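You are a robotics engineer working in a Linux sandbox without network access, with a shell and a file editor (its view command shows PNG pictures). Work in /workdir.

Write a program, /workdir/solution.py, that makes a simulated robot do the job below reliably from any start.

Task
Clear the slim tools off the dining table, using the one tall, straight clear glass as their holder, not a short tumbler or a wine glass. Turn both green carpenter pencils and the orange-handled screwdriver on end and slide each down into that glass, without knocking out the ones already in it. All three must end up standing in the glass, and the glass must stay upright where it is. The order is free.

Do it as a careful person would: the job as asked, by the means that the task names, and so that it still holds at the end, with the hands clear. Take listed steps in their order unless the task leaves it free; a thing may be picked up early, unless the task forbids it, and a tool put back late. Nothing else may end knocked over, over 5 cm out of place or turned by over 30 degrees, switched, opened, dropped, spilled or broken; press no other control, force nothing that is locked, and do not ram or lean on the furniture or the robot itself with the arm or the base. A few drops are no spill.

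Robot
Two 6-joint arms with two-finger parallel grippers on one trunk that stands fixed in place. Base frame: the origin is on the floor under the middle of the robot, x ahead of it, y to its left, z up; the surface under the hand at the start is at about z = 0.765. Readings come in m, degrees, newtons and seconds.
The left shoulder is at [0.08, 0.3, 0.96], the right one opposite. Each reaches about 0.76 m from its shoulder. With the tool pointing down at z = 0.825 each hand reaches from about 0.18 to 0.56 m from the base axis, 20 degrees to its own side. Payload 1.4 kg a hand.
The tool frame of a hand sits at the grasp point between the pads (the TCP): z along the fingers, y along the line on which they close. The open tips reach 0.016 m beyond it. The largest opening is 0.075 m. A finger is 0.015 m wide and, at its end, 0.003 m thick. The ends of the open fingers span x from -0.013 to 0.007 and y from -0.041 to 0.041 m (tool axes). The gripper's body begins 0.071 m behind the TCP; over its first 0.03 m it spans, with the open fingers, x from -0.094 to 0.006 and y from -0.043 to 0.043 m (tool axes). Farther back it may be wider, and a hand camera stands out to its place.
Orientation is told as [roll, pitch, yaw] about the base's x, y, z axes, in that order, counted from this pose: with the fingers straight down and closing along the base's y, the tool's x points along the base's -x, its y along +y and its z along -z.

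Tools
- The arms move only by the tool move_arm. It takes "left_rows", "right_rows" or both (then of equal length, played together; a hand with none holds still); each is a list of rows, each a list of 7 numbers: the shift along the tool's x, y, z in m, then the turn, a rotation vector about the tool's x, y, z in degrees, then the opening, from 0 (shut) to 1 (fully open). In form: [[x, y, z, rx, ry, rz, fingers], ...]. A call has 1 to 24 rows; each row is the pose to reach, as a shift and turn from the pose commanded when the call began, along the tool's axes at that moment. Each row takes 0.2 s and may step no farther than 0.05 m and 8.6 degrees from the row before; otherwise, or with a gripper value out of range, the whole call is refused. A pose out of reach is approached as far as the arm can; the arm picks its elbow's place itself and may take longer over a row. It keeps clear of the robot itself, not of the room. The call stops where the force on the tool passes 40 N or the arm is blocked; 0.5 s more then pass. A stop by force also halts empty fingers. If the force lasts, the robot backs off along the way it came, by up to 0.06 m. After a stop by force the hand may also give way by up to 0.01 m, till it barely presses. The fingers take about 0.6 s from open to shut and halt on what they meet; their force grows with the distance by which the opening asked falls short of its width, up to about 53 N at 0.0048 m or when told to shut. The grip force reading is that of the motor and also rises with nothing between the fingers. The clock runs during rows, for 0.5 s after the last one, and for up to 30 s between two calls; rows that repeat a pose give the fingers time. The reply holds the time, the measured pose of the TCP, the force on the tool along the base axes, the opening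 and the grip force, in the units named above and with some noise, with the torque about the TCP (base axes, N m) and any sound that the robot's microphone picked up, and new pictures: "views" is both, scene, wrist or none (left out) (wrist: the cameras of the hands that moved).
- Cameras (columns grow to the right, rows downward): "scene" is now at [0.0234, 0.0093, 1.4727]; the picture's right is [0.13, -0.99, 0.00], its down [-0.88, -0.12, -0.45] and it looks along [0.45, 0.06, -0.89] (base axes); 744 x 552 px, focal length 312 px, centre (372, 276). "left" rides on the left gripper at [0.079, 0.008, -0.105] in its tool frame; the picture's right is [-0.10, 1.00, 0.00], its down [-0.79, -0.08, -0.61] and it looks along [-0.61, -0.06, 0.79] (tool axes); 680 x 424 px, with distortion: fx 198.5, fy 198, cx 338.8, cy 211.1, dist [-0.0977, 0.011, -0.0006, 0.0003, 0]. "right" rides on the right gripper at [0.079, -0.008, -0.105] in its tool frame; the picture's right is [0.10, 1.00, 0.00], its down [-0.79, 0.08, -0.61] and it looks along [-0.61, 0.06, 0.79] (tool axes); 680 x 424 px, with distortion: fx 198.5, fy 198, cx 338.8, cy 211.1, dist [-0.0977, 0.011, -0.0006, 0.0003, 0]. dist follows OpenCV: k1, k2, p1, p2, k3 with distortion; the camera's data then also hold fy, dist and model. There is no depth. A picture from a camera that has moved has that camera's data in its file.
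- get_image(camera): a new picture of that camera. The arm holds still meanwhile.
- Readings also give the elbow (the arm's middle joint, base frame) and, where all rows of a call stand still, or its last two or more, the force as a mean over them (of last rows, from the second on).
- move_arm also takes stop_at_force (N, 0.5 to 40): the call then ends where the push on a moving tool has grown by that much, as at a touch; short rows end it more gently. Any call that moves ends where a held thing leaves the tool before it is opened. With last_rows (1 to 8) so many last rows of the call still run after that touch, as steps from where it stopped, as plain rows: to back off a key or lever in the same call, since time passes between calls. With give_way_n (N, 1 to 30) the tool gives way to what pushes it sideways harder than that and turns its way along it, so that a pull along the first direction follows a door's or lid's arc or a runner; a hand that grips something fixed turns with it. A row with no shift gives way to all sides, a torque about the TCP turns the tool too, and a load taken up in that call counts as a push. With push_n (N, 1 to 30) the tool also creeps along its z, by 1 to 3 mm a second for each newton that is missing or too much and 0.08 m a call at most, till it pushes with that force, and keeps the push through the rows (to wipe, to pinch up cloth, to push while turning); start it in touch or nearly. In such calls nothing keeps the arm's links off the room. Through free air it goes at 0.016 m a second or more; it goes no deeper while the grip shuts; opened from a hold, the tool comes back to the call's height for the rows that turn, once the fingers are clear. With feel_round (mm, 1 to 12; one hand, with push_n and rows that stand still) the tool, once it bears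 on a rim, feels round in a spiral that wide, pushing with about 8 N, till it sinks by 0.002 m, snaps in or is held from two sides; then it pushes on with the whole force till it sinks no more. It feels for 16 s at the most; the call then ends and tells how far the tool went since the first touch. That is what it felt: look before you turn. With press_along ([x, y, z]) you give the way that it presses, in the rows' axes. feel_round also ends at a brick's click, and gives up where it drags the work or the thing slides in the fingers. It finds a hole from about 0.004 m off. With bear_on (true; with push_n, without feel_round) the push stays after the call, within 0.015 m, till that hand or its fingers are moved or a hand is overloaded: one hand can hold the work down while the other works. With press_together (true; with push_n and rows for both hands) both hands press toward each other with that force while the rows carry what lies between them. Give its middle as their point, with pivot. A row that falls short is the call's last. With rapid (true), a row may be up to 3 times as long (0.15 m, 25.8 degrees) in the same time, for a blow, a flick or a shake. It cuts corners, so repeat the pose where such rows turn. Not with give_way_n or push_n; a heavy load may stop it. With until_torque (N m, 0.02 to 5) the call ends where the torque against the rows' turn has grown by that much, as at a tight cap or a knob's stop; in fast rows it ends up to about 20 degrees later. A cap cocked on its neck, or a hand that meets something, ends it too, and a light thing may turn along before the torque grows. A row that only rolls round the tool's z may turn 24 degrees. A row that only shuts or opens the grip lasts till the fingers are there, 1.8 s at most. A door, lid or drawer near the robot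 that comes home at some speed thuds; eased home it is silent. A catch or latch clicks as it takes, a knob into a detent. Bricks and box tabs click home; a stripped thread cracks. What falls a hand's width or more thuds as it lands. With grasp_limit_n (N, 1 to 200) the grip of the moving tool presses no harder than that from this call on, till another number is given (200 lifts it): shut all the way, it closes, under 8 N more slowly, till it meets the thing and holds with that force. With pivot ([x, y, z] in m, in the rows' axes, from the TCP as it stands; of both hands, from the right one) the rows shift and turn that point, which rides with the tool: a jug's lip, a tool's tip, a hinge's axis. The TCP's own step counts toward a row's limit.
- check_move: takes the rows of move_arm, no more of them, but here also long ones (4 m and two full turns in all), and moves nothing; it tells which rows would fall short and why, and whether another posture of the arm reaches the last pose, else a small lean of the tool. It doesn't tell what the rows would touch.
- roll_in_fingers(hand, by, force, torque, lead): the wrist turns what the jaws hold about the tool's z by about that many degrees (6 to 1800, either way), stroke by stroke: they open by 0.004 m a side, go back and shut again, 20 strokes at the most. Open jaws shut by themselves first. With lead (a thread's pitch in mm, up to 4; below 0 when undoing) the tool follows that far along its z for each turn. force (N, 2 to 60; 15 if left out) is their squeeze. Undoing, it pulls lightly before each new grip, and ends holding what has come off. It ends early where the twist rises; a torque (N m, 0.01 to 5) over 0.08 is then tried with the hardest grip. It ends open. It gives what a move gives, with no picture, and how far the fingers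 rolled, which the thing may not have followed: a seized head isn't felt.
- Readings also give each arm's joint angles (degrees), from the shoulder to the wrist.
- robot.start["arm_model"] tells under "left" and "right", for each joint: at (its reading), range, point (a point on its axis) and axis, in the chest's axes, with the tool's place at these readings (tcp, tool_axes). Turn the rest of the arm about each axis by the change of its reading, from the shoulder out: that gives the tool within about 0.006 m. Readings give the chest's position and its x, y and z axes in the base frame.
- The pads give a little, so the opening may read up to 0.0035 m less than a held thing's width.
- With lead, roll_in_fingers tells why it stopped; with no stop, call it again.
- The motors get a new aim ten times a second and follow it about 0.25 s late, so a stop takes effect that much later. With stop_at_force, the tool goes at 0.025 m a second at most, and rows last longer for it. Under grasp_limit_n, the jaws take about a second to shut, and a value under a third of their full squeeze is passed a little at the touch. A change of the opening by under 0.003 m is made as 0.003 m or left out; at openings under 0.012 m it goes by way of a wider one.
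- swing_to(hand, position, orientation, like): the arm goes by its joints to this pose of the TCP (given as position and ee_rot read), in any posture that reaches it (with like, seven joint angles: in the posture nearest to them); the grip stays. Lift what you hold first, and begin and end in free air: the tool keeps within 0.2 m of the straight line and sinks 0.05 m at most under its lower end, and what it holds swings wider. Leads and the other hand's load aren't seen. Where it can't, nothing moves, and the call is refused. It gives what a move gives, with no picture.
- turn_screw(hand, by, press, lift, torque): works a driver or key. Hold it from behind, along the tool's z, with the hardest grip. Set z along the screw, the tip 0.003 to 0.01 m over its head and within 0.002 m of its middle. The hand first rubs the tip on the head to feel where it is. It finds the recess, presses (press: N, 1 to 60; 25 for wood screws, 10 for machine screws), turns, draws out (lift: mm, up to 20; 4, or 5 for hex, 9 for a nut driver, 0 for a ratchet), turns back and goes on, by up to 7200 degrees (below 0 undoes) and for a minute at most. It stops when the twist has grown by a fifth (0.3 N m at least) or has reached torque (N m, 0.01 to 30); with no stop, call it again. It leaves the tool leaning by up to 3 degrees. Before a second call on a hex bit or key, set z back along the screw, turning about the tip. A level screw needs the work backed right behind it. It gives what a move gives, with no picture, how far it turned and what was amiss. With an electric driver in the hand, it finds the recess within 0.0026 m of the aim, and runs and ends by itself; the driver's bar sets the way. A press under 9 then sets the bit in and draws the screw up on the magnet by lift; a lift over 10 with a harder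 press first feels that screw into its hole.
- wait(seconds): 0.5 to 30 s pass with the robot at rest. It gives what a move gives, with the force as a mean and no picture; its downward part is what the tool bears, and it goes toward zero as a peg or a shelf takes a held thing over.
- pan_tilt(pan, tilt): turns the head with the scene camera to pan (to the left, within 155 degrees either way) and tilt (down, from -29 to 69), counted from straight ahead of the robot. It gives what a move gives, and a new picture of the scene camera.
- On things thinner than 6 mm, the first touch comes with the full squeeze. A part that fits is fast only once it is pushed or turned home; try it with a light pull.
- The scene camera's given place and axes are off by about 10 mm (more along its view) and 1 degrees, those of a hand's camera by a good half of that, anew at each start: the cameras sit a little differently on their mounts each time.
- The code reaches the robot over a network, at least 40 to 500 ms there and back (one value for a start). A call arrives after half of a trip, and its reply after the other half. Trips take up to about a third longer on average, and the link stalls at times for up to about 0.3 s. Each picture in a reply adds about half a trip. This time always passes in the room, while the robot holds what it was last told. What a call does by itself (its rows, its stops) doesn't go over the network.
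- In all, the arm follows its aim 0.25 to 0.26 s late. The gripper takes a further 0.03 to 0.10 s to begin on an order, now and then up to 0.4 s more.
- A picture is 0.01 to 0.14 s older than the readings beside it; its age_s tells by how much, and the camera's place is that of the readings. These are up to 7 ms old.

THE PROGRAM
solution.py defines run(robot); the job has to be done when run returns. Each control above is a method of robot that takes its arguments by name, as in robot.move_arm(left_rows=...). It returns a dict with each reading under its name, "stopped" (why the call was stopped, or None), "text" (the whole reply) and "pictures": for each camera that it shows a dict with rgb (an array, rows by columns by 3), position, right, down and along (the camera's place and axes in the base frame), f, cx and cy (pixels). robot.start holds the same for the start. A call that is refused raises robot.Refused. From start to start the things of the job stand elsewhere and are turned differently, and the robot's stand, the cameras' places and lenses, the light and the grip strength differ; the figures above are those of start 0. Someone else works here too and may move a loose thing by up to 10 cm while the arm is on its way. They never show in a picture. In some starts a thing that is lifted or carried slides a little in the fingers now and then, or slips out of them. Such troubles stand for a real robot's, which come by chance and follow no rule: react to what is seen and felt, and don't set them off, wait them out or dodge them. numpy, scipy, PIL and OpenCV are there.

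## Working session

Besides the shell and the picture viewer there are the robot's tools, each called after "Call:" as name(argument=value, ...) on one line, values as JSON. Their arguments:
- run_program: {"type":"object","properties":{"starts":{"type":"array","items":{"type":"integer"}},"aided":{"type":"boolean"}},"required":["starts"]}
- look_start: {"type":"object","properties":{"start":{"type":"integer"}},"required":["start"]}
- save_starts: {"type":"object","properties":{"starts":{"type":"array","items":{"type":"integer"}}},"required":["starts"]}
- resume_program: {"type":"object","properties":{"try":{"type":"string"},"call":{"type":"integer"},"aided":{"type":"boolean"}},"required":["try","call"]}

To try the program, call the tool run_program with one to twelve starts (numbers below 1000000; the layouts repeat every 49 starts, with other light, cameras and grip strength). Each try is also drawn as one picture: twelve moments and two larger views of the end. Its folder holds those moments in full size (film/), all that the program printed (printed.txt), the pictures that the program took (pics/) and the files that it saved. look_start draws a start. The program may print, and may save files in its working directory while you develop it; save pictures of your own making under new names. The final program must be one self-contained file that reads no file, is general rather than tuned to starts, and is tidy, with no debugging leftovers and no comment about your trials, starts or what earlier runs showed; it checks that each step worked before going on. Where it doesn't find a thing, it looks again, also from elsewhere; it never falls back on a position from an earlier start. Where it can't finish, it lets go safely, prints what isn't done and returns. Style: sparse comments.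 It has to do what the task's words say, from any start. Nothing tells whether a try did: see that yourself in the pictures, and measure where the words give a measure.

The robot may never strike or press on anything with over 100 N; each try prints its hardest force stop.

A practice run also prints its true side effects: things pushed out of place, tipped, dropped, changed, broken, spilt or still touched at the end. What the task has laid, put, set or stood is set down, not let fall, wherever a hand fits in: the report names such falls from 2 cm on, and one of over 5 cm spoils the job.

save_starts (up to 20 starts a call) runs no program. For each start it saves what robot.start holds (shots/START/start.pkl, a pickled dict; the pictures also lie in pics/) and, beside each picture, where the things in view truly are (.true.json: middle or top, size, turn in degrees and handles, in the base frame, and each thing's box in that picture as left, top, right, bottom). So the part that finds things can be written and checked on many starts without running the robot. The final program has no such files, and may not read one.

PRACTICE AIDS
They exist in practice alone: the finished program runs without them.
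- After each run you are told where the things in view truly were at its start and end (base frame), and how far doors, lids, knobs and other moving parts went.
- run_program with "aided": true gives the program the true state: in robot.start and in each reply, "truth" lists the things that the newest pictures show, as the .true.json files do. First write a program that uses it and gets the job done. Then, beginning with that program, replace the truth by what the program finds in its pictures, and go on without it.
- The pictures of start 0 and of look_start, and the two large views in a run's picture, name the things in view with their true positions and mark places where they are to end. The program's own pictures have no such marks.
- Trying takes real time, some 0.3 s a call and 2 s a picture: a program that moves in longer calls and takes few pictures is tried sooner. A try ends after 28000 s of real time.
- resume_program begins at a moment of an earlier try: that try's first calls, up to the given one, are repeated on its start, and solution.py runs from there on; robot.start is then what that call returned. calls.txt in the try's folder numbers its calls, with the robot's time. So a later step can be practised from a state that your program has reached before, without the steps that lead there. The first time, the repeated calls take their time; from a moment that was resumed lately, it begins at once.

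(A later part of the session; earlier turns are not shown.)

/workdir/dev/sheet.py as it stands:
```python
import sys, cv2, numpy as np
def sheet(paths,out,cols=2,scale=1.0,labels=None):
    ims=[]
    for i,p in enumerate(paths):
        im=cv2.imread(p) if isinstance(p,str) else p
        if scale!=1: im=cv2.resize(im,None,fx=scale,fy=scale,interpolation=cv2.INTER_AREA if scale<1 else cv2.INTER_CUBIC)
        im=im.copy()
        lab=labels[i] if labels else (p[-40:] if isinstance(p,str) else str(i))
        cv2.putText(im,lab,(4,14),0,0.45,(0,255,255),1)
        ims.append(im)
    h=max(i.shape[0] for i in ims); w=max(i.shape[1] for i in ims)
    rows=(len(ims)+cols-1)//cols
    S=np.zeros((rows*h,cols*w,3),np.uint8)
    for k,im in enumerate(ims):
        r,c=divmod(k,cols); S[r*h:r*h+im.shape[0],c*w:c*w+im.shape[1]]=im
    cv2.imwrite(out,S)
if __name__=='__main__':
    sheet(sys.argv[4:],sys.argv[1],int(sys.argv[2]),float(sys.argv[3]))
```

```bash
cd /workdir && cat src/p6_plan.py; cat dev/build.py dev/trace.py
```

```text
# Choice of grips

# at: the fingertips' place along the tool; side: +1 with the camera toward the tool's tip; angles in degrees:
# tilt of the fingers toward the camera's side, lean about the tool's axis, skew about the vertical.
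Grip = namedtuple("Grip", "at side tilt lean skew cost")
Plan = namedtuple("Plan", "cost hand grip target")
NO_PLAN = Plan(np.inf, None, None, None)
HOVER, OVER_RIM, STAND_OFF = 0.06, 0.03, 0.06
PAD = np.array([0.0, 0.0, 0.008])
HEADINGS = np.radians(np.arange(-180, 180, 7.5))
HEAD = np.array([0.02, 0.0, 1.47])

STANDING_GRIPS = {
    "pencil": [Grip(0.018, 1, 28, 0, 0, 0), Grip(0.017, 1, 20, 0, 0, 0.4), Grip(0.014, 1, 10, 0, 0, 1),
               Grip(0.012, 1, 0, 0, 0, 1.6), Grip(0.113, -1, 28, 0, 0, 2), Grip(0.113, -1, 20, 0, 0, 2.6)],
    "screwdriver": [Grip(0.05, 1, tilt, lean, 0, (25 - tilt) / 30 + abs(lean) / 15)
                    for tilt, lean in product((25, 15, 5, -5), (0, 12, -12))],
}
MOVING_GRIPS = {
    kind: [Grip(at, side, tilt, lean, skew, abs(at - places[0]) / 0.04 + abs(tilt) / 60 + leans[lean] + abs(skew) / 15)
           for at, side, tilt, lean, skew in product(places, (1, -1), (20, 0, -20, -35, -45), leans, (0, 30, -30))]
    for kind, places, leans in (("pencil", (0.065, 0.012, 0.116), {0: 0, 8: 1.5, -8: 1.5}),
                                ("screwdriver", (0.055, 0.135, 0.18), {0: 0, 12: 0.4, -12: 0.4, 22: 1.5, -22: 1.5}))
}


def jaw_gap(kind, grip):
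    return SHAPES[kind].width + (0.022 if kind == "pencil" else 0.028 - abs(grip.lean) * 0.0004) + abs(grip.skew) * 0.0004


def grip_pose(kind, grip, butt, way, height=0.0):
    """Pose of the open hand with its lowest fingertip this high over the table."""
    tilt, lean, skew = np.radians([grip.tilt, grip.lean, grip.skew])
    local = turn(2, skew) @ turn(0, lean) @ hand_axes(grip.side * level(0.0), UP, tilt)
    rise = np.abs(local[2]) @ (0.006, jaw_gap(kind, grip) / 2, 0.016)
    offset = local[:, 2] * (0.016, min(rise - SHAPES[kind].height, 0.016), 0)
    frame = turn(2, np.arctan2(way[..., 1], way[..., 0]))
    return (butt + grip.at * way) * (1, 1, 0) - frame @ offset + (TABLE + rise + height) * UP, frame @ local


class Hold:
    """Where a tool lies in the hand: butt and way in tool axes, from (slide, lift, shift, pivot, yaw)."""

    def __init__(self, kind, state):
        self.kind, self.state, self.shape = kind, state, SHAPES[kind]
        slide, lift, shift, pivot, yaw = np.moveaxis(state, -1, 0)
        self.way = vector(np.cos(pivot) * np.cos(yaw), np.sin(yaw), np.sin(pivot) * np.cos(yaw))
        self.butt = PAD + vector(-lift * np.sin(pivot), shift, lift * np.cos(pivot)) - slide[..., None] * self.way

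    @classmethod
    def of(cls, kind, butt, way, place, axes):
        butt, way = (butt - place) @ axes - PAD, way @ axes
        pivot = np.arctan2(way[2], way[0])
        return cls(kind, np.array([-butt @ way, butt @ (-np.sin(pivot), 0, np.cos(pivot)), 0, pivot, 0]))

    @classmethod
    def after(cls, kind, grip):
        butt, way = (TABLE + SHAPES[kind].height) * UP, level(0.0)
        return cls.of(kind, butt, way, *grip_pose(kind, grip._replace(skew=0), butt, way))

    def point(self, along):
        return self.butt + along * self.way

    def load(self):
        return [(*self.point(along), self.shape.width / 2) for along in np.linspace(0, self.shape.length, 7)]

    def pose(self, along, place, way, across):
        """Pose of the hand that brings a point of the tool to place and the tool along way."""
        def frame(first, second):
            second = unit(second - dot(second, first)[..., None] * first)
            return np.stack(np.broadcast_arrays(first, second, np.cross(first, second)), -1)
        axes = frame(way, across) @ frame(self.way, np.array([0.0, 1, 0])).T
        return place - apply(axes, self.point(along)), axes

    def upright(self, foot, heading, down=-UP):
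        """Pose of the hand that has the tool on end, its lower end at foot."""
        tip_down = self.state[0] < self.shape.length / 2
        across = level(heading + np.pi / 2)
        return self.pose(self.shape.length * tip_down, foot, down if tip_down else -down, across)


def finger_edges(widths):
    """Points on the edges of both fingers, in tool axes."""
    outline = np.array([(0.006, -0.07), (0.006, 0.016), (-0.006, 0.016), (-0.042, -0.02), (-0.062, -0.04)])
    x, z = np.vstack([np.linspace(a, b, 20) for a, b in zip(outline, outline[1:])]).T
    thickness = 0.003 + 0.3 * (0.016 - z)
    return np.vstack([vector(x, side * (width / 2 + share * thickness), z)
                      for width in widths for side in (1, -1) for share in (0, 0.5, 1)])


def lowest_foot(hold, glass, spot, heading, down=-UP):
    """How low the tool's lower end can go before the fingers near the rim."""
    place, axes = hold.upright(spot, heading, down)
    edges = finger_edges([hold.shape.width, hold.shape.width + 0.009])
    points = place[..., None, :] + edges @ np.swapaxes(axes, -1, -2)
    from_wall = np.abs(np.linalg.norm(points[..., :2] - glass[:2], axis=-1) - RIM_RADIUS)
    limits = np.where(from_wall < 0.004, RIM + 0.003 - points[..., 2], -1)
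    return np.maximum(limits.max(-1), GLASS_FLOOR)


def reach_cost(slack):
    return crowding(slack, 0.25, 0.03)


class Planner:
    def __init__(self, belief, room):
        self.belief, self.room = belief, room

    def gripping(self, hand, kind, grip, butt, way, skip):
        """Cost of gripping tools that lie so, and the joint angles over them."""
        low, slack = self.belief.solve(hand, *grip_pose(kind, grip, butt, way))
        high, more = self.belief.solve(hand, *grip_pose(kind, grip, butt, way, HOVER))
        cost = 1.5 * reach_cost(np.minimum(slack, more + 0.03))
        able = np.isfinite(cost)
        if able.any():
            things, table = self.room.gaps(hand, np.array([low[able], high[able]]), jaw_gap(kind, grip), skip=skip)
            gap = np.minimum(things.min((0, 2)), table[..., :LINK_COUNT].min((0, 2)) + 0.015)
            cost[able] += 4 * crowding(gap, 0.03, 0.004)
        return cost, high

    def standing(self, hand, hold, headings=HEADINGS):
        """Cost of standing a held tool in the glass from each heading, and the joint angles over the rim."""
        glass, back = self.room.glass, STAND_OFF * level(headings)
        foot = lowest_foot(hold, glass, glass + 0.006 * level(0.0), np.zeros(1))[0]
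        feet = [glass - back + (RIM + OVER_RIM) * UP] + [glass + 0 * back + z * UP for z in (RIM + OVER_RIM, foot)]
        q, slack = self.belief.solve(hand, *hold.upright(np.array(feet), headings))
        things, table = self.room.gaps(hand, q, hold.shape.width, skip=["glass"])
        cost = 1.5 * reach_cost(slack.min(0)) + 4 * crowding(np.minimum(things, table).min((0, 2)), 0.05, 0.01)
        centres, radii = balls(hand, q[1], hold.shape.width)
        for z in (RIM, RIM + 0.08):
            in_sight = (to_segment(centres, HEAD, glass + z * UP) - radii).min(-1)
            cost += 0.7 * np.clip(1 - in_sight / 0.04, 0, 1.5)
        return cost + 60 * max(foot - GLASS_FLOOR - 0.01, 0), q[0]

    def direct(self, kind, butts, ways, skip):
        """For tools that lie so: hand, grip and the cost of taking each straight to the glass."""
        for hand in SIDE:
            for grip in STANDING_GRIPS[kind]:
                standing, over_rim = self.standing(hand, Hold.after(kind, grip))
                if np.isfinite(standing).any():
                    cost, high = self.gripping(hand, kind, grip, butts, ways, skip)
                    travel = 0.3 * np.abs(high[:, None] - over_rim).max(-1)
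                    yield hand, grip, grip.cost + cost + (standing + travel).min(1)

    def plan(self, tool, butt, way, prefer=NO_PLAN):
        """The best way to go on with a tool: to the glass, or first to a better place on the table."""
        kind, skip = tool.kind, [tool.name]

        def best(plans):
            return min([NO_PLAN] + plans, key=lambda p: p.cost + 0.5 * (p.hand != prefer.hand) + 0.5 * (p.grip != prefer.grip))

        plans = [Plan(cost[0], hand, grip, None) for hand, grip, cost in self.direct(kind, butt[None], way[None], skip)]
        if best(plans).cost < 4.5:
            return best(plans)
        butts, ways = self.free_places(kind, skip)
        later = np.min([cost for _, _, cost in self.direct(kind, butts, ways, skip)] + [np.full(len(ways), np.inf)], 0)
        later += 3 * np.linalg.norm(butts + ways * 0.06 - butt - way * 0.06, axis=1)
        good = np.argsort(later)[:400]
        butts, ways, later = butts[good], ways[good], later[good]
        takes = [(hand, grip, *self.gripping(hand, kind, grip, butt[None], way[None], skip))
                 for hand in SIDE for grip in MOVING_GRIPS[kind]]
        for hand, grip, first, high in sorted(takes, key=lambda take: take[1].cost + take[2][0])[:16]:
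            if np.isfinite(first[0]) and len(good):
                laying, there = self.gripping(hand, kind, grip._replace(skew=0), butts, ways, skip)
                cost = 2 + grip.cost + first + laying + later + 0.3 * np.abs(there - high).max(-1)
                plans.append(Plan(cost.min(), hand, grip, (butts[cost.argmin()], ways[cost.argmin()])))
        return best(plans)

    def free_places(self, kind, skip):
        """Butts and ways at which a tool would lie on bare table."""
        shape = SHAPES[kind]
        x, y, heading = np.meshgrid(np.arange(0.2, 0.65, 0.04), np.arange(-0.52, 0.53, 0.04), HEADINGS[::3])
        ways = level(heading.ravel())
        butts = vector(x.ravel(), y.ravel(), TABLE + shape.height) - ways * shape.length / 2
        points = butts[:, None] + np.linspace(0, shape.length, 6)[:, None] * ways[:, None]
        space = np.minimum(self.room.lookup(self.room.free, points), self.room.from_things(points, skip))
        return butts[space.min(1) > 0.055], ways[space.min(1) > 0.055]

    def viewpoint(self, hand, start, target, distance):
        """Joint angles at which the hand's camera looks down on target, and their cost."""
        heading, tilt, lean = np.random.default_rng(0).uniform((-np.pi, -0.7, -0.6), (np.pi, 0.8, 0.6), (5000, 3)).T
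        axes = hand_axes(level(heading), UP, tilt) @ turn(0, lean)
        gaze = axes @ GAZE
        q, slack = self.belief.solve(hand, target - distance * gaze - axes @ CAMERA, axes)
        q, gaze, slack = q[slack > 0.05], gaze[slack > 0.05], slack[slack > 0.05]
        if not len(q):
            return None, np.inf
        things, table = self.room.gaps(hand, q, WIDEST)
        cost = (4 * np.arccos(-gaze[:, 2]) + 0.5 * reach_cost(slack) + 0.15 * np.abs(q - start).max(-1)
                + 2 * crowding(np.minimum(things, table).min(-1), 0.06, 0.025))
        return q[cost.argmin()], cost.min()


import glob,re,sys
final='final' in sys.argv
parts=sorted(glob.glob('/workdir/src/p*.py'))
extra=[a for a in sys.argv[1:] if a.endswith('.py')]
src=''
for i,p in enumerate(parts):
    src+=open(p).read()
    if i==0 and not final: src+=open('/workdir/dev/trace.py').read()+'\n\n'
for p in extra: src+='\n\n'+open(p).read()
if final: src=''.join(l for l in src.splitlines(True) if not re.match(r'\s*trace\w*\(',l))
src=src.rstrip('\n')+'\n'
open('/workdir/solution.py','w').write(src)
print(len(src.splitlines()),'lines')
import pickle as _pickle, time as _time
_T = dict(log=open("log.txt", "w"), truth=None, time=0.0, calls=0, t0=_time.process_time())
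np.set_printoptions(precision=4, suppress=True, linewidth=200)
def trace(*a):
    print(f"[{_T['calls']:3d} {_T['time']:6.1f}]", *[round(float(x), 4) if isinstance(x, (float, np.floating)) else x for x in a], file=_T["log"], flush=True)
def trace_note(reply):
    _T["time"] = reply.get("time", _T["time"]); _T["calls"] += 1
    if "truth" in reply: _T["truth"] = reply["truth"]
    with open("replies.pkl", "ab") as f:
        _pickle.dump({k: (v if k != "pictures" else {c: {a: b for a, b in d.items() if a != "rgb"} for c, d in v.items()}) for k, v in reply.items()}, f)
def trace_reply(arm, reply, aim):
    trace_note(reply)
    q = joints(arm.hand, reply); p = forward(arm.hand, q)[0]
    trace("   move", arm.hand[0], p.round(3), "lag", ((p - forward(arm.hand, aim)[0]) * 1000).round(1), "q", np.degrees(q).round(0), "w", reply[arm.hand + "_width"], "F", reply[arm.hand + "_force"], reply["stopped"] or "", ("SOUND " + str(reply.get("sound"))) if reply.get("sound") else "")
def trace_true(name):
    out = []
    for t in _T["truth"] or []:
        if name in t["name"]: out.append(t)
    return out
def _true_line(t, kind):
    import math
    y, p = math.radians(t["yaw"]), math.radians(t.get("tilt", 0) or 0)
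    return np.array(t["centre"]), np.array([math.cos(y), math.sin(y), 0])
def trace_belief(job, what, seen):
    out = []
    for tool in job.tools:
        butt, way = tool.line(job.belief); mid = butt + way * tool.shape.length / 2
        ts = trace_true(tool.kind)
        if ts:
            t = min(ts, key=lambda t: np.linalg.norm(np.array(t["centre"]) - mid)); c, w = _true_line(t, tool.kind)
            out.append(f"{tool.name}: {((mid - c)[:2] * 1000).round(0)} {np.degrees(np.arctan2(np.cross(w, way)[2], w @ way)):.0f}d")
        else: out.append(f"{tool.name}: at {mid[:2].round(3)}")
    if job.room.glass is not None:
        ts = trace_true("tall glass")
        out.append(f"glass {((job.belief['glass'] - ts[0]['centre'][:2]) * 1000).round(0)}" if ts else f"glass at {job.belief['glass'].round(3)}")
    trace("  look", what, seen, "|", " | ".join(out))
def trace_hold(job, arm, kind):
    hold = job.hold(kind); p, R = job.pose(arm); mid = p + R @ hold.point(hold.shape.length / 2); way = R @ hold.way
    ts = trace_true(kind); s = ""
    if ts:
        t = min(ts, key=lambda t: np.linalg.norm(np.array(t["centre"]) - mid))
        s = f"mid err {((mid - t['centre']) * 1000).round(0)} true tilt {t.get('tilt')} yaw {t['yaw']} mine tilt {np.degrees(np.arcsin(abs(way[2]))):.0f} yaw {np.degrees(np.arctan2(way[1], way[0])):.0f}"
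    g = trace_true("tall glass")
    trace("   hold", (hold.state * [1000, 1000, 1000, 57.3, 57.3]).round(1), s, *((g[0]["centre"], g[0].get("tilt")) if g else ()))
def trace_room(job):
    r = job.room
    img = np.zeros(r.inland.shape + (3,), np.uint8); img[r.inland > 0] = 110; img[~r.seen] //= 2
    for (f, _), c in zip(r.prisms[::-1], ((255, 200, 0), (0, 255, 255), (0, 0, 255))): img[f == 0] = c
    for a, b, _ in r.rods.values():
        cv2.line(img, *[tuple(((p[:2] - r.CORNER) / r.CELL)[::-1].astype(int).tolist()) for p in (a, b)], (0, 255, 0), 2)
    if r.glass is not None: cv2.circle(img, tuple(((r.glass[:2] - r.CORNER) / r.CELL)[::-1].astype(int).tolist()), 6, (255, 255, 255), 1)
    cv2.imwrite(f"room_{_T['calls']:03d}.png", img[::-1, ::-1])
```

```bash
cd /workdir && cat src/p7_job.py
```

```text
# The job

class Tool:
    """A tool on the table. Its state in the belief is the middle of its marks and its heading."""

    def __init__(self, kind, name):
        self.kind, self.name, self.shape, self.sure = kind, name, SHAPES[kind], 0.0

    def line(self, state):
        """Butt and way."""
        x, y, heading = np.moveaxis(state[self.name], -1, 0)
        return vector(x, y, TABLE + self.shape.height) - np.mean(self.shape.marks) * level(heading), level(heading)

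    def marks(self, state):
        butt, way = self.line(state)
        return [butt + along * way for along in self.shape.marks]

    def ends(self, state):
        butt, way = self.line(state)
        return butt, butt + self.shape.length * way


NOISE = {"pencil": (0.0006, 0.0012), "screwdriver": (0.0012, 0.003)}


class Job:
    def __init__(self, robot):
        self.robot = robot
        self.arms = {hand: Arm(robot, hand) for hand in SIDE}
        self.belief = Belief(robot.start)
        self.room = Room(self.belief)
        self.planner = Planner(self.belief, self.room)
        self.first_views = [View(robot.start, hand, self.arms) for hand in SIDE]
        self.tools, self.names = [], 0
        self.stowed = dict.fromkeys(SHAPES, 0)
        self.contents = np.zeros((0, 3))
        self.calibrated = set()
        self.pan = 0.0

    # Looking

    def picture(self, camera, pan=None):
        if pan is None:
            reply = self.robot.get_image(camera=camera)
        else:
            self.pan, reply = pan, self.robot.pan_tilt(pan=float(pan), tilt=62.0)
        trace_note(reply)
        return self.belief.correct(View(reply, camera, self.arms))

    def head_picture(self, point):
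        pan = np.clip(np.degrees(np.arctan2(point[1], point[0])), -80, 80)
        return self.picture("scene", pan if abs(pan - self.pan) > 25 else None)

    def notice(self, view):
        """Takes in a picture; returns the names of the things that it shows."""
        if view.camera in SIDE and view.width[view.camera] > 0.07:
            self.see_fingers(view)
        seen = {"glass"} if self.room.glass is not None and self.see_glass(view) else set()
        for kind in SHAPES:
            seen |= self.see_lying(self.belief.correct(view), kind)
        self.belief.correct(view)
        self.refresh()
        trace_belief(self, view.camera, seen)
        return seen

    def refresh(self):
        self.room.rods = {tool.name: (*tool.ends(self.belief), tool.shape.width / 2 - 0.007) for tool in self.tools}
        if self.room.glass is not None:
            self.room.glass = vector(*self.belief["glass"], 0)

    def see_fingers(self, view):
        hand = view.camera
        for side in (1, -1):
            def tip(state):
                place, axes = self.belief.tool_pose(hand, view.q[hand], state)
                return place + axes @ (0.005, side * (view.width[hand] / 2 + 0.0015), 0.017)
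            pixel = find_fingertip(view, self.belief.correct(view).project(tip(self.belief)))
            if pixel is not None:
                surprise = self.belief.update(self.belief.point_misfit(view, pixel, tip, 1.5), 12)
                trace("   fingertip", side, surprise)

    def see_glass(self, view, least=0.35):
        rim = vector(*self.belief["glass"], RIM)
        if unit(self.belief.correct(view).eye - rim)[2] < 0.35:
            return False
        rims = [(score, at) for score, at in find_rims(view, rim - 0.125, rim + 0.125, least) if view.shows(at)]

        def misfit(at):
            noise = np.hypot(0.6, 0.001 * view.focal[0] / np.linalg.norm(at - view.eye))
            return self.belief.point_misfit(view, view.project(at), lambda s: vector(*s["glass"].T, RIM), noise)

        for score, at in rims:
            surprise = self.belief.update(misfit(at), 20) if score > 0.7 * rims[0][0] else np.inf
            trace("   rim", view.camera, score, ((at - rim) * 1000).round(1), surprise)
            if surprise < 20:
                return True
        if rims and rims[0][0] > 0.5 and view.shows(rim) and not hidden(view, rim):
            trace("   GLASS MOVED")
            self.belief.reset("glass", rims[0][1][:2], 0.1)
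            self.belief.update(misfit(rims[0][1]))
            return True
        return False

    def see_lying(self, view, kind):
        sightings = [s for s in find_lying(view, kind) if self.may_lie(view, s)]
        tools = [tool for tool in self.tools if tool.kind == kind]

        def match(tool, sighting, gate):
            marks = tool.marks(self.belief)
            if to_segment(sighting.marks.mean(0), *marks) > 0.09:
                return np.inf
            agree = np.sign((sighting.marks[1] - sighting.marks[0]) @ (marks[1] - marks[0]) + 1e-12)
            order = slice(None, None, int(agree))
            surprise = self.belief.update(self.belief.rod_misfit(
                view, view.project(sighting.marks)[order], sighting.clear[order], tool.marks, NOISE[kind]), gate)
            if surprise < gate:
                tool.sure += agree * sighting.sure * 0.3 / np.linalg.norm(marks[0] - view.eye)
                if tool.sure < 0:
                    tool.sure *= -1
                    self.belief[tool.name][2] += np.pi
            return surprise + 4 * np.sum(~sighting.clear)

        seen, used = set(), set()
        pairs = [(match(tool, s, 0), i, j) for i, tool in enumerate(tools) for j, s in enumerate(sightings)]
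        for first, i, j in sorted(pairs):
            if tools[i].name not in seen and j not in used and first < 100 and match(tools[i], sightings[j], 25) < 25:
                seen.add(tools[i].name)
                used.add(j)
        trace("   lying", kind, [(s.marks.mean(0)[:2].round(3), is_whole(s), round(float(s.sure), 1)) for s in sightings], [(round(float(p), 1), i, j) for p, i, j in pairs if p < np.inf])
        for j, sighting in enumerate(sightings):
            middle, way = sighting.marks.mean(0), sighting.marks[1] - sighting.marks[0]
            if j in used or not is_whole(sighting):
                continue
            unseen = sorted((t for t in tools if t.name not in seen),
                            key=lambda t: np.linalg.norm(self.belief[t.name][:2] - middle[:2]))
            moved = unseen and np.linalg.norm(self.belief[unseen[0].name][:2] - middle[:2]) < 0.14
            if moved and (len(tools) + self.stowed[kind] >= SHAPES[kind].count or self.in_view(view, unseen[0])):
                tool = unseen[0]
            elif len(tools) < SHAPES[kind].count:
                self.names += 1
                tool = Tool(kind, f"{kind} {self.names}")
                tools.append(tool)
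                self.tools.append(tool)
            else:
                continue
            trace("   PLACED", tool.name, middle)
            tool.sure = 0.0
            self.belief.reset(tool.name, [*middle[:2], np.arctan2(way[1], way[0])], [0.1, 0.1, 0.5])
            match(tool, sighting, np.inf)
            seen.add(tool.name)
        return seen

    def may_lie(self, view, sighting):
        if self.room.lookup(self.room.inland, sighting.marks).min() < -0.06:
            return False
        in_glass = any(self.stowed.values()) and behind_glass(view, sighting.marks, self.room.glass, self.room.glass_top)
        return not np.all(in_glass) and self.room.lookup(self.room.prisms[0][0], sighting.marks).max() > 0.01

    def in_view(self, view, tool):
        marks = np.array(tool.marks(self.belief))
        return view.shows(marks).all() and not hidden(view, marks).any()

    def survey(self):
        """With the arms out of the way, maps the table and finds the tools that lie on it."""
        for arm in self.arms.values():
            self.park(arm)
        views = self.views = [self.picture("scene", pan) for pan in (40, -40, 0)]
        self.room.scan(views)
        if not self.room.prisms:
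            self.room.furnish(views[-1], [], [])
        seen = set().union(*(self.notice(view) for view in views[::-1]))
        self.tools = [t for t in self.tools if t.name in seen or not any(self.in_view(view, t) for view in views)]
        self.map_room()

    def map_room(self):
        views = [self.belief.correct(view) for view in self.views]
        self.room.scan(views)
        self.rims = []
        for score, at in find_rims(views[-1], (0.1, -0.8), (1.0, 0.8)):
            if self.room.lookup(self.room.inland, at) > -0.05 and not hidden(views[-1], at, 0):
                self.rims.append((score, at))
        glass = self.room.glass
        others = [at for score, at in self.rims if score > 0.4 and (glass is None or np.hypot(*(at - glass)[:2]) > 0.06)]
        self.room.furnish(views[-1], [tool.ends(self.belief) for tool in self.tools], others)
        self.refresh()
        trace_room(self)

    def find_glass(self):
        """The glass is a lone rim near the robot that has the right size from above, too."""
        def rank(rim):
            neighbours = sum(np.linalg.norm(at - rim[1]) < 0.14 for _, at in self.rims) - 1
            return 0.2 * min(neighbours, 2) + np.linalg.norm(rim[1][:2]) - 0.6 * rim[0]

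        pixels = [self.views[-1].project(at) for _, at in sorted(self.rims, key=rank)[:4]]
        for pixel in pixels:
            at = Plane(self.belief.correct(self.views[-1]), RIM * UP, UP).points(pixel)
            self.belief.reset("glass", at[:2], 0.1)
            self.room.glass = at * (1, 1, 0)
            self.see_glass(self.views[-1], 0.25)
            self.map_room()
            try:
                view = self.look_down(None, vector(*self.belief["glass"], RIM), 0.22)
            except Trouble:
                continue
            self.notice(view)
            rim = vector(*self.belief["glass"], RIM)
            if find_rims(view, rim - 0.01, rim + 0.01, 0.45):
                return
        raise Trouble("the tall glass was not found")

    def look_down(self, hand, target, distance):
        """A picture of target from above, by this hand or by the one that gets there best."""
        options = {h: self.planner.viewpoint(h, self.arms[h].q, target, distance) for h in ([hand] if hand else SIDE)}
        hand = min(options, key=lambda h: options[h][1])
        if not np.isfinite(options[hand][1]):
            raise Trouble("no place to look from")
        self.travel(self.arms[hand], options[hand][0], WIDEST)
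        return self.picture(hand)

    def calibrate(self, hand, point):
        """Two looks from above teach where this hand and its camera truly are."""
        if hand not in self.calibrated:
            self.calibrated.add(hand)
            for target, distance in ((point, 0.36), (vector(*self.belief["glass"], RIM), 0.24)):
                try:
                    self.notice(self.look_down(hand, target, distance))
                except Trouble as trouble:
                    trace("   no look", trouble)
                    continue
            self.map_room()

    def search(self):
        """Looks over the table with the hand cameras for tools that the head does not see."""
        for x, y in ((0.2, -0.52), (0.2, 0.52), (0.4, -0.3), (0.4, 0.3), (0.3, 0), (0.6, 0), (0.55, -0.5), (0.55, 0.5)):
            target = vector(x, y, TABLE)
            if self.room.lookup(self.room.inland, target) > -0.1:
                try:
                    self.notice(self.look_down(None, target, 0.36))
                except Trouble:
                    continue
                if not self.missing():
                    break
        self.map_room()

    def missing(self):
        return [kind for kind, shape in SHAPES.items()
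                if self.stowed[kind] + sum(tool.kind == kind for tool in self.tools) < shape.count]

    # Moving

    def park(self, arm):
        if np.abs(arm.q - PARKED).max() > 0.1:
            arm.follow(self.room.route(arm.hand, arm.q, PARKED, max(arm.width, arm.opening)))

    def travel(self, arm, goal, opening=None, load=()):
        for other in self.arms.values():
            if other is not arm:
                self.park(other)
        if opening is not None:
            arm.opening = opening
        arm.follow(self.room.route(arm.hand, arm.q, goal, max(arm.width, arm.opening), load))
        self.belief.loosen(arm.hand + " offset", 0.002)

    def pose(self, arm):
        return self.belief.tool_pose(arm.hand, arm.q)

    def glide(self, arm, place, axes=None, pace=0.7, in_air=True):
        """Moves the hand in a straight line; returns by how much it missed the place."""
        start, start_axes = self.pose(arm)
        swing = Rotation.from_matrix(start_axes.T @ (start_axes if axes is None else axes)).as_rotvec()
        share = np.linspace(0, 1, 9)[1:, None]
        path, slack = self.belief.solve(arm.hand, start + share * (place - start),
                                        start_axes @ Rotation.from_rotvec(share * swing).as_matrix())
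        if slack.min() < -0.05:
            raise Trouble(f"the {arm.hand} hand cannot reach there")
        arm.follow(path, pace, in_air)
        return self.pose(arm)[0] - place

    def withdraw(self, arm, shift):
        """Moves away by shift, or rises by the shoulder where that is out of reach."""
        place, axes = self.pose(arm)
        if self.belief.solve(arm.hand, place + shift, axes)[1] > 0.01:
            self.glide(arm, place + shift)
        else:
            reach = max(np.linalg.norm((place - mount(arm.hand))[:2]), 0.2)
            arm.follow([arm.q - np.eye(6)[1] * shift[2] / reach], 0.7)

    def touch_table(self, arm, place, axes):
        """Lowers the hand till it stays behind its aim, then eases off."""
        for depth in np.arange(0.003, 0.025, 0.003):
            miss = self.glide(arm, place - depth * UP, axes, 0.4, in_air=False)
            trace("   touch", depth, miss * 1000)
            if miss[2] > 0.003:
                return
        raise Trouble("the table was not felt")

    # Handling

    def hold(self, kind, state=None):
        return Hold(kind, (state or self.belief)["hold"])

    def check_grip(self, arm, kind):
        if arm.width < 0.004:
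            raise Trouble(f"the {kind} is not in the fingers")

    def approach(self, tool):
        """Brings a hand over the tool, looking on the way, and returns the plan that holds there."""
        plan = NO_PLAN
        for _ in range(8):
            plan = self.planner.plan(tool, *tool.line(self.belief), plan)
            trace("PLAN", tool.name, plan)
            if not np.isfinite(plan.cost):
                raise Trouble(f"no grip on the {tool.kind} is within reach")
            arm = self.arms[plan.hand]
            if plan.hand not in self.calibrated:
                self.calibrate(plan.hand, tool.marks(self.belief)[0])
                continue
            goal = self.belief.solve(arm.hand, *grip_pose(tool.kind, plan.grip, *tool.line(self.belief), HOVER))[0]
            if self.pose(arm)[0][2] > RIM + 0.1:
                path = self.room.route(arm.hand, arm.q, goal, WIDEST)
                high = np.nonzero(forward(arm.hand, path)[0][:, 2] > RIM + 0.09)[0]
                self.travel(arm, path[min(high.max(initial=0) + 1, len(path) - 1)], WIDEST)
                self.notice(self.head_picture(tool.marks(self.belief)[0]))
                self.notice(self.picture(arm.hand))
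                continue
            self.travel(arm, goal, jaw_gap(tool.kind, plan.grip))
            if tool.name not in self.notice(self.picture(arm.hand)):
                raise Trouble(f"the {tool.kind} is no longer where it was")
            place, axes = grip_pose(tool.kind, plan.grip, *tool.line(self.belief), HOVER)
            cost = self.planner.gripping(arm.hand, tool.kind, plan.grip,
                                         *(v[None] for v in tool.line(self.belief)), [tool.name])[0][0]
            here, here_axes = self.pose(arm)
            if np.isfinite(cost) and np.linalg.norm(place - here) < 0.02 and axes[:, 0] @ here_axes[:, 0] > 0.97:
                return plan
        raise Trouble(f"the hand did not get over the {tool.kind}")

    def pick(self, tool, plan):
        arm, kind = self.arms[plan.hand], tool.kind
        for _ in range(4):
            self.glide(arm, *grip_pose(tool.kind, plan.grip, *tool.line(self.belief), 0.018))
            seen = self.notice(self.picture(arm.hand))
            place, axes = grip_pose(tool.kind, plan.grip, *tool.line(self.belief))
            off = np.linalg.norm((place - self.pose(arm)[0])[:2])
            if tool.name not in seen or off > 0.02:
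                raise Trouble(f"the {kind} is no longer where it was")
            if off < 0.004:
                break
        self.touch_table(arm, place, axes)
        arm.grip(0)
        self.belief.reset("hold", Hold.of(kind, *tool.line(self.belief), *self.pose(arm)).state,
                          [0.003, 0.002, 0.001, 0.04, 0.015])
        self.tools.remove(tool)
        self.refresh()
        trace_hold(self, arm, kind)
        self.check_grip(arm, kind)
        self.withdraw(arm, HOVER * UP)
        self.check_grip(arm, kind)

    def see_held(self, view, arm, kind):
        """Measures how the tool lies in the hand; returns whether it was seen."""
        def marks(state):
            place, axes = self.belief.tool_pose(arm.hand, view.q[arm.hand], state)
            return [place + apply(axes, self.hold(kind, state).point(along)) for along in SHAPES[kind].marks]

        a, b = marks(self.belief)
        way, sight = unit(b - a), a - self.belief.correct(view).eye
        plane = Plane(view, a, unit(sight - (sight @ way) * way))
        misfits = []
        for sighting in FINDERS[kind](plane):
            if to_segment(sighting.marks.mean(0), a, b) < 0.06:
                order = slice(None, None, 1 if (sighting.marks[1] - sighting.marks[0]) @ way > 0 else -1)
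                clear = sighting.clear[order] & ~hidden(view, sighting.marks[order], 0)
                misfits.append(self.belief.rod_misfit(view, view.project(sighting.marks)[order], clear, marks, NOISE[kind]))
                trace("   held", view.camera, clear, ((sighting.marks[order] - [a, b]) * 1000).round(0).tolist(), self.belief.update(misfits[-1], 0))
        seen = bool(misfits) and self.belief.update(min(misfits, key=lambda m: self.belief.update(m, 0)), 30) < 30
        trace_hold(self, arm, kind)
        return seen

    def lay_down(self, arm, kind, plan):
        """Sets the held tool down on the table and leaves it."""
        grip = plan.grip._replace(skew=0)
        place, axes = grip_pose(kind, grip, *plan.target)
        self.travel(arm, self.belief.solve(arm.hand, place + HOVER * UP, axes)[0], load=self.hold(kind).load())
        self.check_grip(arm, kind)
        self.glide(arm, place + 0.015 * UP, axes)
        self.touch_table(arm, place, axes)
        arm.grip(jaw_gap(kind, grip))
        self.withdraw(arm, HOVER * UP)

    def choose_spot(self, hold, heading):
        """Where the lower end goes down, clear of what is in the glass, and how the tool leans meanwhile."""
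        spots = np.vstack([radius * level(HEADINGS[::2]) for radius in (0.0, 0.006, 0.012, 0.017)])
        room = np.linalg.norm(spots[:, None] - np.vstack([self.contents, UP]), axis=-1).min(1)
        top = level(heading) * (0.006 if hold.kind == "pencil" else 0.0)
        cost = -np.minimum(room, 0.012) + 0.25 * np.linalg.norm(spots - top, axis=1)
        spot = spots[cost.argmin()]
        trace("   spot", spot * 1000, "room", room[cost.argmin()])
        return spot, unit(spot - top - 0.135 * UP)

    def stand_in_glass(self, arm, kind):
        hand = arm.hand

        def look():
            self.check_grip(arm, kind)
            views = [self.head_picture(self.room.glass), self.picture(hand)]
            glass = [self.see_glass(view) for view in views]
            held = [self.see_held(view, arm, kind) for view in views[::-1]]
            self.refresh()
            trace_belief(self, "both", (glass, held))
            return any(glass) and any(held)

        heading = None
        for _ in range(4):
            cost, q = self.planner.standing(hand, self.hold(kind))
            cost += 0.3 * np.abs(q - arm.q).max(-1)
            best = cost.argmin()
            trace("   heading", np.degrees(HEADINGS[best]), cost[best])
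            if not np.isfinite(cost[best]):
                raise Trouble(f"the {kind} cannot be brought to the glass as it is held")
            if heading is not None and np.linalg.norm(forward(hand, q[best])[0] - forward(hand, arm.q)[0]) < 0.03:
                break
            heading = HEADINGS[best]
            self.travel(arm, q[best], load=self.hold(kind).load())
            self.belief.loosen("hold", [0.006, 0.002, 0.0005, 0.15, 0.01])
            if not look():
                raise Trouble(f"the {kind} or the glass is not in sight")
        spot, down = self.choose_spot(self.hold(kind), heading)

        def go(height, in_air):
            foot = self.room.glass + spot + height * UP
            return self.glide(arm, *self.hold(kind).upright(foot, heading, down), 0.5, in_air)

        go(RIM + OVER_RIM, True)
        self.belief.loosen("hold", [0.002, 0.001, 0.0002, 0.03, 0.003])
        look()
        go(RIM + 0.012, True)
        height = RIM + 0.012
        while True:
            bottom = lowest_foot(self.hold(kind), self.room.glass, self.room.glass + spot, np.array(heading), down)
            if height <= bottom + 1e-4:
                break
            before, height = height, max(height - 0.013, bottom)
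            miss = go(height, False)
            trace("   down", height, miss * 1000)
            trace_hold(self, arm, kind)
            self.check_grip(arm, kind)
            if miss[2] > 0.007:
                break
            if height < RIM - 0.03 <= before:
                look()
        arm.grip(arm.width + 0.011)
        self.stowed[kind] += 1
        self.withdraw(arm, (0.03 if kind == "pencil" else 0.01) * UP)
            self.room.glass_top = GLASS_FLOOR + SHAPES[kind].length
            arm.grip(WIDEST)
        self.withdraw(arm, 0.04 * UP - 0.07 * level(heading))

    def look_into_glass(self, hand):
        view = self.look_down(hand, vector(*self.belief["glass"], RIM), 0.22)
        self.notice(view)
        x, y = np.meshgrid(*[np.arange(-0.028, 0.0281, 0.002)] * 2)
        spots = vector(x, y, 0)[np.hypot(x, y) < 0.028]
        columns = self.room.glass + spots[:, None] + np.linspace(GLASS_FLOOR + 0.02, RIM, 20)[:, None] * UP
        self.contents = spots[(view.sample(view.green, columns) > 0.08).any(1)]
        trace("   contents", len(self.contents), "of", len(spots))

    def work(self):
        for arm in self.arms.values():
            raised = arm.q + np.radians([0, -15, 0, 5, 0, 0])
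            arm.follow([raised, np.r_[raised[0], PARKED[1:]], PARKED])
        self.survey()
        for view in self.first_views:
            self.notice(view)
        self.find_glass()
        for _ in range(10):
            if self.missing():
                self.search()
            if not self.tools:
                break
            tool = min(self.tools, key=lambda t: (t.kind != "pencil", self.planner.plan(t, *t.line(self.belief)).cost))
            plan = self.approach(tool)
            arm = self.arms[plan.hand]
            self.pick(tool, plan)
            if plan.target:
                self.lay_down(arm, tool.kind, plan)
            else:
                self.stand_in_glass(arm, tool.kind)
                if tool.kind == "pencil":
                    self.look_into_glass(arm.hand)
            self.survey()


def run(robot):
    trace_note(robot.start)
    try:
        Job(robot).work()
    except Trouble as trouble:
        print("Not done:", trouble)
```

View /workdir/runs/008_start12/pics/144_scene.png

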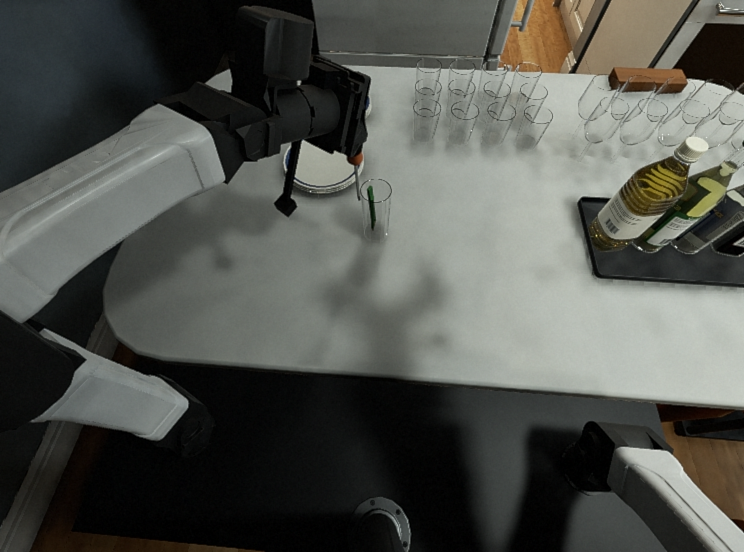

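View /workdir/runs/008_start12/pics/145_left.png

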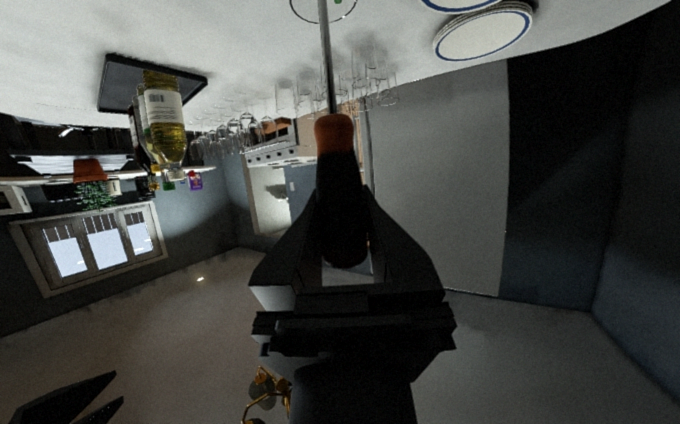

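```bash
cd /workdir && ls runs/008_start12 runs/008_start12/pics | head -120; tail -60 runs/008_start12/log.txt | cut -c1-220
```

```text
runs/008_start12:
calls.txt
film
film.png
log.txt
pics
printed.txt
replies.pkl
room_006.png
room_016.png
room_059.png
room_103.png
room_108.png
solution.py

runs/008_start12/pics:
000_left.json
000_left.png
000_right.json
000_right.png
000_scene.json
000_scene.png
005_scene.json
005_scene.png
006_scene.json
006_scene.png
007_scene.json
007_scene.png
011_left.json
011_left.png
018_right.json
018_right.png
021_right.json
021_right.png
024_scene.json
024_scene.png
025_right.json
025_right.png
029_right.json
029_right.png
032_right.json
032_right.png
041_scene.json
041_scene.png
042_right.json
042_right.png
044_scene.json
044_scene.png
045_right.json
045_right.png
052_scene.json
052_scene.png
053_right.json
053_right.png
068_right.json
068_right.png
072_scene.json
072_scene.png
073_scene.json
073_scene.png
074_scene.json
074_scene.png
078_scene.json
078_scene.png
079_right.json
079_right.png
081_right.json
081_right.png
083_right.json
083_right.png
092_scene.json
092_scene.png
093_right.json
093_right.png
095_scene.json
095_scene.png
096_right.json
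096_right.png
102_scene.json
102_scene.png
103_right.json
103_right.png
118_right.json
118_right.png
121_scene.json
121_scene.png
122_scene.json
122_scene.png
123_scene.json
123_scene.png
127_left.json
127_left.png
129_left.json
129_left.png
132_scene.json
132_scene.png
133_left.json
133_left.png
135_left.json
135_left.png
137_left.json
137_left.png
144_scene.json
144_scene.png
145_left.json
145_left.png
[103  213.1]    lying screwdriver [(array([0.317, 0.407]), np.False_, 0.0)] [(4.4, 0, 0)]
[103  213.1]   look scene {'screwdriver 3', 'glass'} | screwdriver 3: [-5. -5.] -3d | glass [-5. -3.]
[103  213.1]    rim scene 0.8795 [-0.  0.  0.] 0.0
[103  213.1]    lying pencil [] []
[103  213.1]    lying screwdriver [(array([0.318, 0.407]), np.True_, 1.4)] [(1.7, 0, 0)]
[103  213.1]   look scene {'screwdriver 3', 'glass'} | screwdriver 3: [-5. -5.] -3d | glass [-4. -3.]
[103  213.1] PLAN screwdriver 3 Plan(cost=np.float64(0.5290336214316731), hand='left', grip=Grip(at=0.05, side=1, tilt=25, lean=0, skew=0, cost=0.0), target=None)
[103  213.1]    route left gap 0.0218 ends 0.0218 0.0498
[104  221.9]    move l [0.389 0.416 1.114] lag [-0.9  0.9  2.8] q [ 33.  -4.  -3.  61. -20. -35.] w 0.0752 F [-4.2, -3.2, -4.0]  
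[105  226.3]    move l [0.27  0.456 1.008] lag [-0.1  1.8 -2.1] q [ 64.  -2.  21.  77. -30. -79.] w 0.0752 F [0.3, 0.3, -0.2]  
[106  226.3]    fingertip 1 301.501
[106  226.3]    fingertip -1 3.0681
[106  226.3]    lying pencil [] []
[106  226.3]    lying screwdriver [(array([0.323, 0.409]), np.True_, 2.0)] [(6.7, 0, 0)]
[106  226.3]   look left {'screwdriver 3'} | screwdriver 3: [-5. -5.] -3d | glass [-4. -3.]
[106  226.3]    route left gap 0.0416 ends 0.0499 0.0419
[107  231.8]    move l [0.524 0.079 1.024] lag [-2.7  1.2  2. ] q [ -10.   42.  -36.   72.  -38. -107.] w 0.0752 F [-4.5, 1.2, -0.8]  
[108  231.8]    fingertip 1 2.6984
[108  231.8]    fingertip -1 1.8005
[108  231.8]    rim left 0.7779 [-1.3 -2.5  0. ] 0.9057
[108  231.8]    lying pencil [] []
[108  231.8]    lying screwdriver [(array([0.315, 0.405]), np.True_, 0.7)] [(3.5, 0, 0)]
[108  231.8]   look left {'screwdriver 3', 'glass'} | screwdriver 3: [-5. -5.] -3d | glass [-4. -3.]
[108  231.8] PLAN screwdriver 3 Plan(cost=np.float64(0.5401496355680826), hand='left', grip=Grip(at=0.05, side=1, tilt=25, lean=0, skew=0, cost=0.0), target=None)
[108  231.8]    route left gap 0.0416 ends 0.0419 0.0465
[108  231.8]    route left gap 0.0416 ends 0.0419 0.0476
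[109  238.6]    move l [0.447 0.227 1.   ] lag [ 1.4 -3.6 -2.6] q [   8.   12.    9.   56.  -33. -101.] w 0.0752 F [5.6, 1.0, 1.8]  
[110  240.3]    rim scene 0.8283 [-0.  0.  0.] 0.0
[110  240.3]    lying pencil [] []
[110  240.3]    lying screwdriver [(array([0.318, 0.407]), np.True_, 1.5)] [(2.0, 0, 0)]
[110  240.3]   look scene {'screwdriver 3', 'glass'} | screwdriver 3: [-5. -5.] -3d | glass [-4. -3.]
[111  240.3]    fingertip 1 1.0228
[111  240.3]    fingertip -1 0.4323
[111  240.3]    rim left 0.5367 [-1.3  7.5  0. ] 4.7595
[111  240.3]    lying pencil [] []
[111  240.3]    lying screwdriver [] []
[111  240.3]   look left {'glass'} | screwdriver 3: [-4. -4.] -3d | glass [-4. -3.]
[111  240.3] PLAN screwdriver 3 Plan(cost=np.float64(0.5415048653618104), hand='left', grip=Grip(at=0.05, side=1, tilt=25, lean=0, skew=0, cost=0.0), target=None)
[111  240.3]    route left gap 0.047 ends 0.0474 0.047
[112  244.9]    move l [0.314 0.417 0.84 ] lag [ 1.7 -1.6  2.2] q [ 48.  12.  44.  34. -24. -90.] w 0.0608 F [2.2, 1.1, 2.0]  
[113  244.9]    lying pencil [] []
[113  244.9]    lying screwdriver [(array([0.318, 0.413]), np.True_, 2.0)] [(4.1, 0, 0)]
[113  244.9]   look left {'screwdriver 3'} | screwdriver 3: [-5. -4.] -3d | glass [-4. -2.]
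[114  246.6]    move l [0.318 0.423 0.8  ] lag [3.3 1.1 2.7] q [ 48.  21.  46.  24. -24. -89.] w 0.0608 F [-0.5, -2.1, 1.3]  
[115  246.6]    lying pencil [] []
[115  246.6]    lying screwdriver [(array([0.315, 0.411]), np.True_, 2.0)] [(2.2, 0, 0)]
[115  246.6]   look left {'screwdriver 3'} | screwdriver 3: [-6. -3.] -2d | glass [-4. -2.]
[116  248.4]    move l [0.315 0.423 0.782] lag [1.9 1.3 6.1] q [ 48.  24.  47.  20. -24. -89.] w 0.0608 F [-0.4, 0.0, 5.0]  
[116  248.4]    touch 0.003 [-1.0332  0.4092  3.5288]
[117  249.8]    move l [0.315 0.422 0.782] lag [1.4 0.3 6.1] q [ 48.  24.  47.  20. -24. -89.] w 0.0328 F [-1.4, -1.3, 5.6]  
[117  249.8]    hold [45.9 -5.2  0.  25.2  0. ] mid err [-6. -4.  1.] true tilt 1 yaw -44.0 mine tilt 0 yaw -45 [0.527, 0.047, 0.84] 0
[118  251.6]    move l [0.313 0.421 0.842] lag [-2.3 -3.7 -4.8] q [ 48.  12.  44.  36. -24. -90.] w 0.0328 F [0.5, 0.1, -2.8]  
[118  251.6]    heading -30.0 0.5409
[118  251.6]    route left gap 0.0245 ends 0.0474 0.0245
[119  256.9]    move l [0.367 0.31  0.91 ] lag [-5.2 -0.6 -6.5] q [ 15.   1.  34.  37. -15. -39.] w 0.0328 F [-0.4, 1.1, -2.6]  
[120  261.4]    move l [0.471 0.079 1.103] lag [ -1.5   2.9 -16.8] q [-28.  -0.   9.  18.  -2.  -2.] w 0.0328 F [-1.0, 1.1, -2.5]  
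[122  263.0]    rim scene 0.7033 [-0.  0.  0.] 0.0
[122  263.0]    hold [45.9 -5.2  0.  25.2  0. ] mid err [-4. -1.  0.] true tilt 89 yaw 144.0 mine tilt 88 yaw 157 [0.527, 0.047, 0.84] 0
[122  263.0]    hold [45.9 -5.2  0.  25.2  0. ] mid err [-4. -1.  0.] true tilt 89 yaw 144.0 mine tilt 88 yaw 157 [0.527, 0.047, 0.84] 0
[122  263.0]   look both ([True, False], [False, False]) | glass [-4. -2.]
```

```bash
cd /workdir && python3 -c "
import cv2,numpy as np
a=cv2.imread('runs/008_start12/pics/144_scene.png')[120:260,300:440]
b=cv2.imread('runs/008_start12/pics/145_left.png')[0:280,200:480]
c=cv2.imread('runs/008_start12/pics/118_right.png')
d=cv2.imread('runs/008_start12/pics/068_right.png')
print(c.shape)
A=cv2.resize(a,(560,560),interpolation=cv2.INTER_CUBIC);B=cv2.resize(b,(560,560),interpolation=cv2.INTER_CUBIC)
B=(255*(B/255.)**0.6).astype(np.uint8)
C=cv2.resize(c[100:240,270:410],(560,560),interpolation=cv2.INTER_CUBIC);D=cv2.resize(d[100:240,270:410],(560,560),interpolation=cv2.INTER_CUBIC)
cv2.imwrite('dev/a.png',np.vstack([np.hstack([A,B]),np.hstack([D,C])]))
"; cat dev/common.py; cat dev/t9.py
```

```text
(424, 680, 3)
import sys,json,pickle,glob,os,cv2
sys.path.insert(0,'/workdir/dev')
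import numpy as np
from sheet import sheet
np.set_printoptions(precision=3,suppress=True,linewidth=200)
def start(s): return pickle.load(open(f'/workdir/shots/{s}/start.pkl','rb'))
def truth(s):
    th={}
    for c in ['scene','left','right']:
        for t in json.load(open(f'/workdir/shots/{s}/pics/000_{c}.true.json'))['things']: th[(t['name'],tuple(t['centre']))]=t
    return list(th.values())
def loadpic(p):
    d=json.load(open(p[:-4]+'.json')); d['rgb']=cv2.imread(p)[...,::-1].copy(); return d
import os,sys; os.chdir('/tmp'); sys.path.insert(0,'/workdir'); sys.path.insert(0,'/workdir/dev')
from common import *
import solution as S, time, types
S._T['log']=sys.stdout if 'v' in sys.argv else open(os.devnull,'w')
def replies(d):
    out=[]
    with open(d+'/replies.pkl','rb') as f:
        while True:
            try: out.append(pickle.load(f))
            except EOFError: return out
ims=[]
for s in [1,2,24,27,28,36,38,39]:
    d=f'/workdir/runs/007_start{s}'; R=replies(d)
    st=dict(R[0]); st['pictures']={c:loadpic(f'{d}/pics/000_{c}.png') for c in ('left','right','scene')}
    job=S.Job(types.SimpleNamespace(start=st)); S._T['truth']=truth(s)
    for a in job.arms.values(): a.q=np.radians([0,-40,0,40,0,0])
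    pics=sorted(glob.glob(d+'/pics/*scene.png'))[1:]
    it=iter([pics[1],pics[2],pics[0]])
    job.picture=lambda cam,pan=None: job.belief.correct(S.View({'pictures':{'scene':loadpic(next(it))}},'scene',job.arms))
    job.park=lambda a:None
    t=time.time(); job.survey(); print(s,time.time()-t,[t.name for t in job.tools],[(round(float(a),2),b[:2].round(2)) for a,b in job.rims][:6])
    for v in job.first_views: job.notice(v)
    S._T['log'],o=sys.stdout,S._T['log']; S.trace_belief(job,'',''); S._T['log']=o
    ims.append(cv2.imread('room_000.png'))
sheet(ims,'/workdir/dev/a.png',4,1.0)
```

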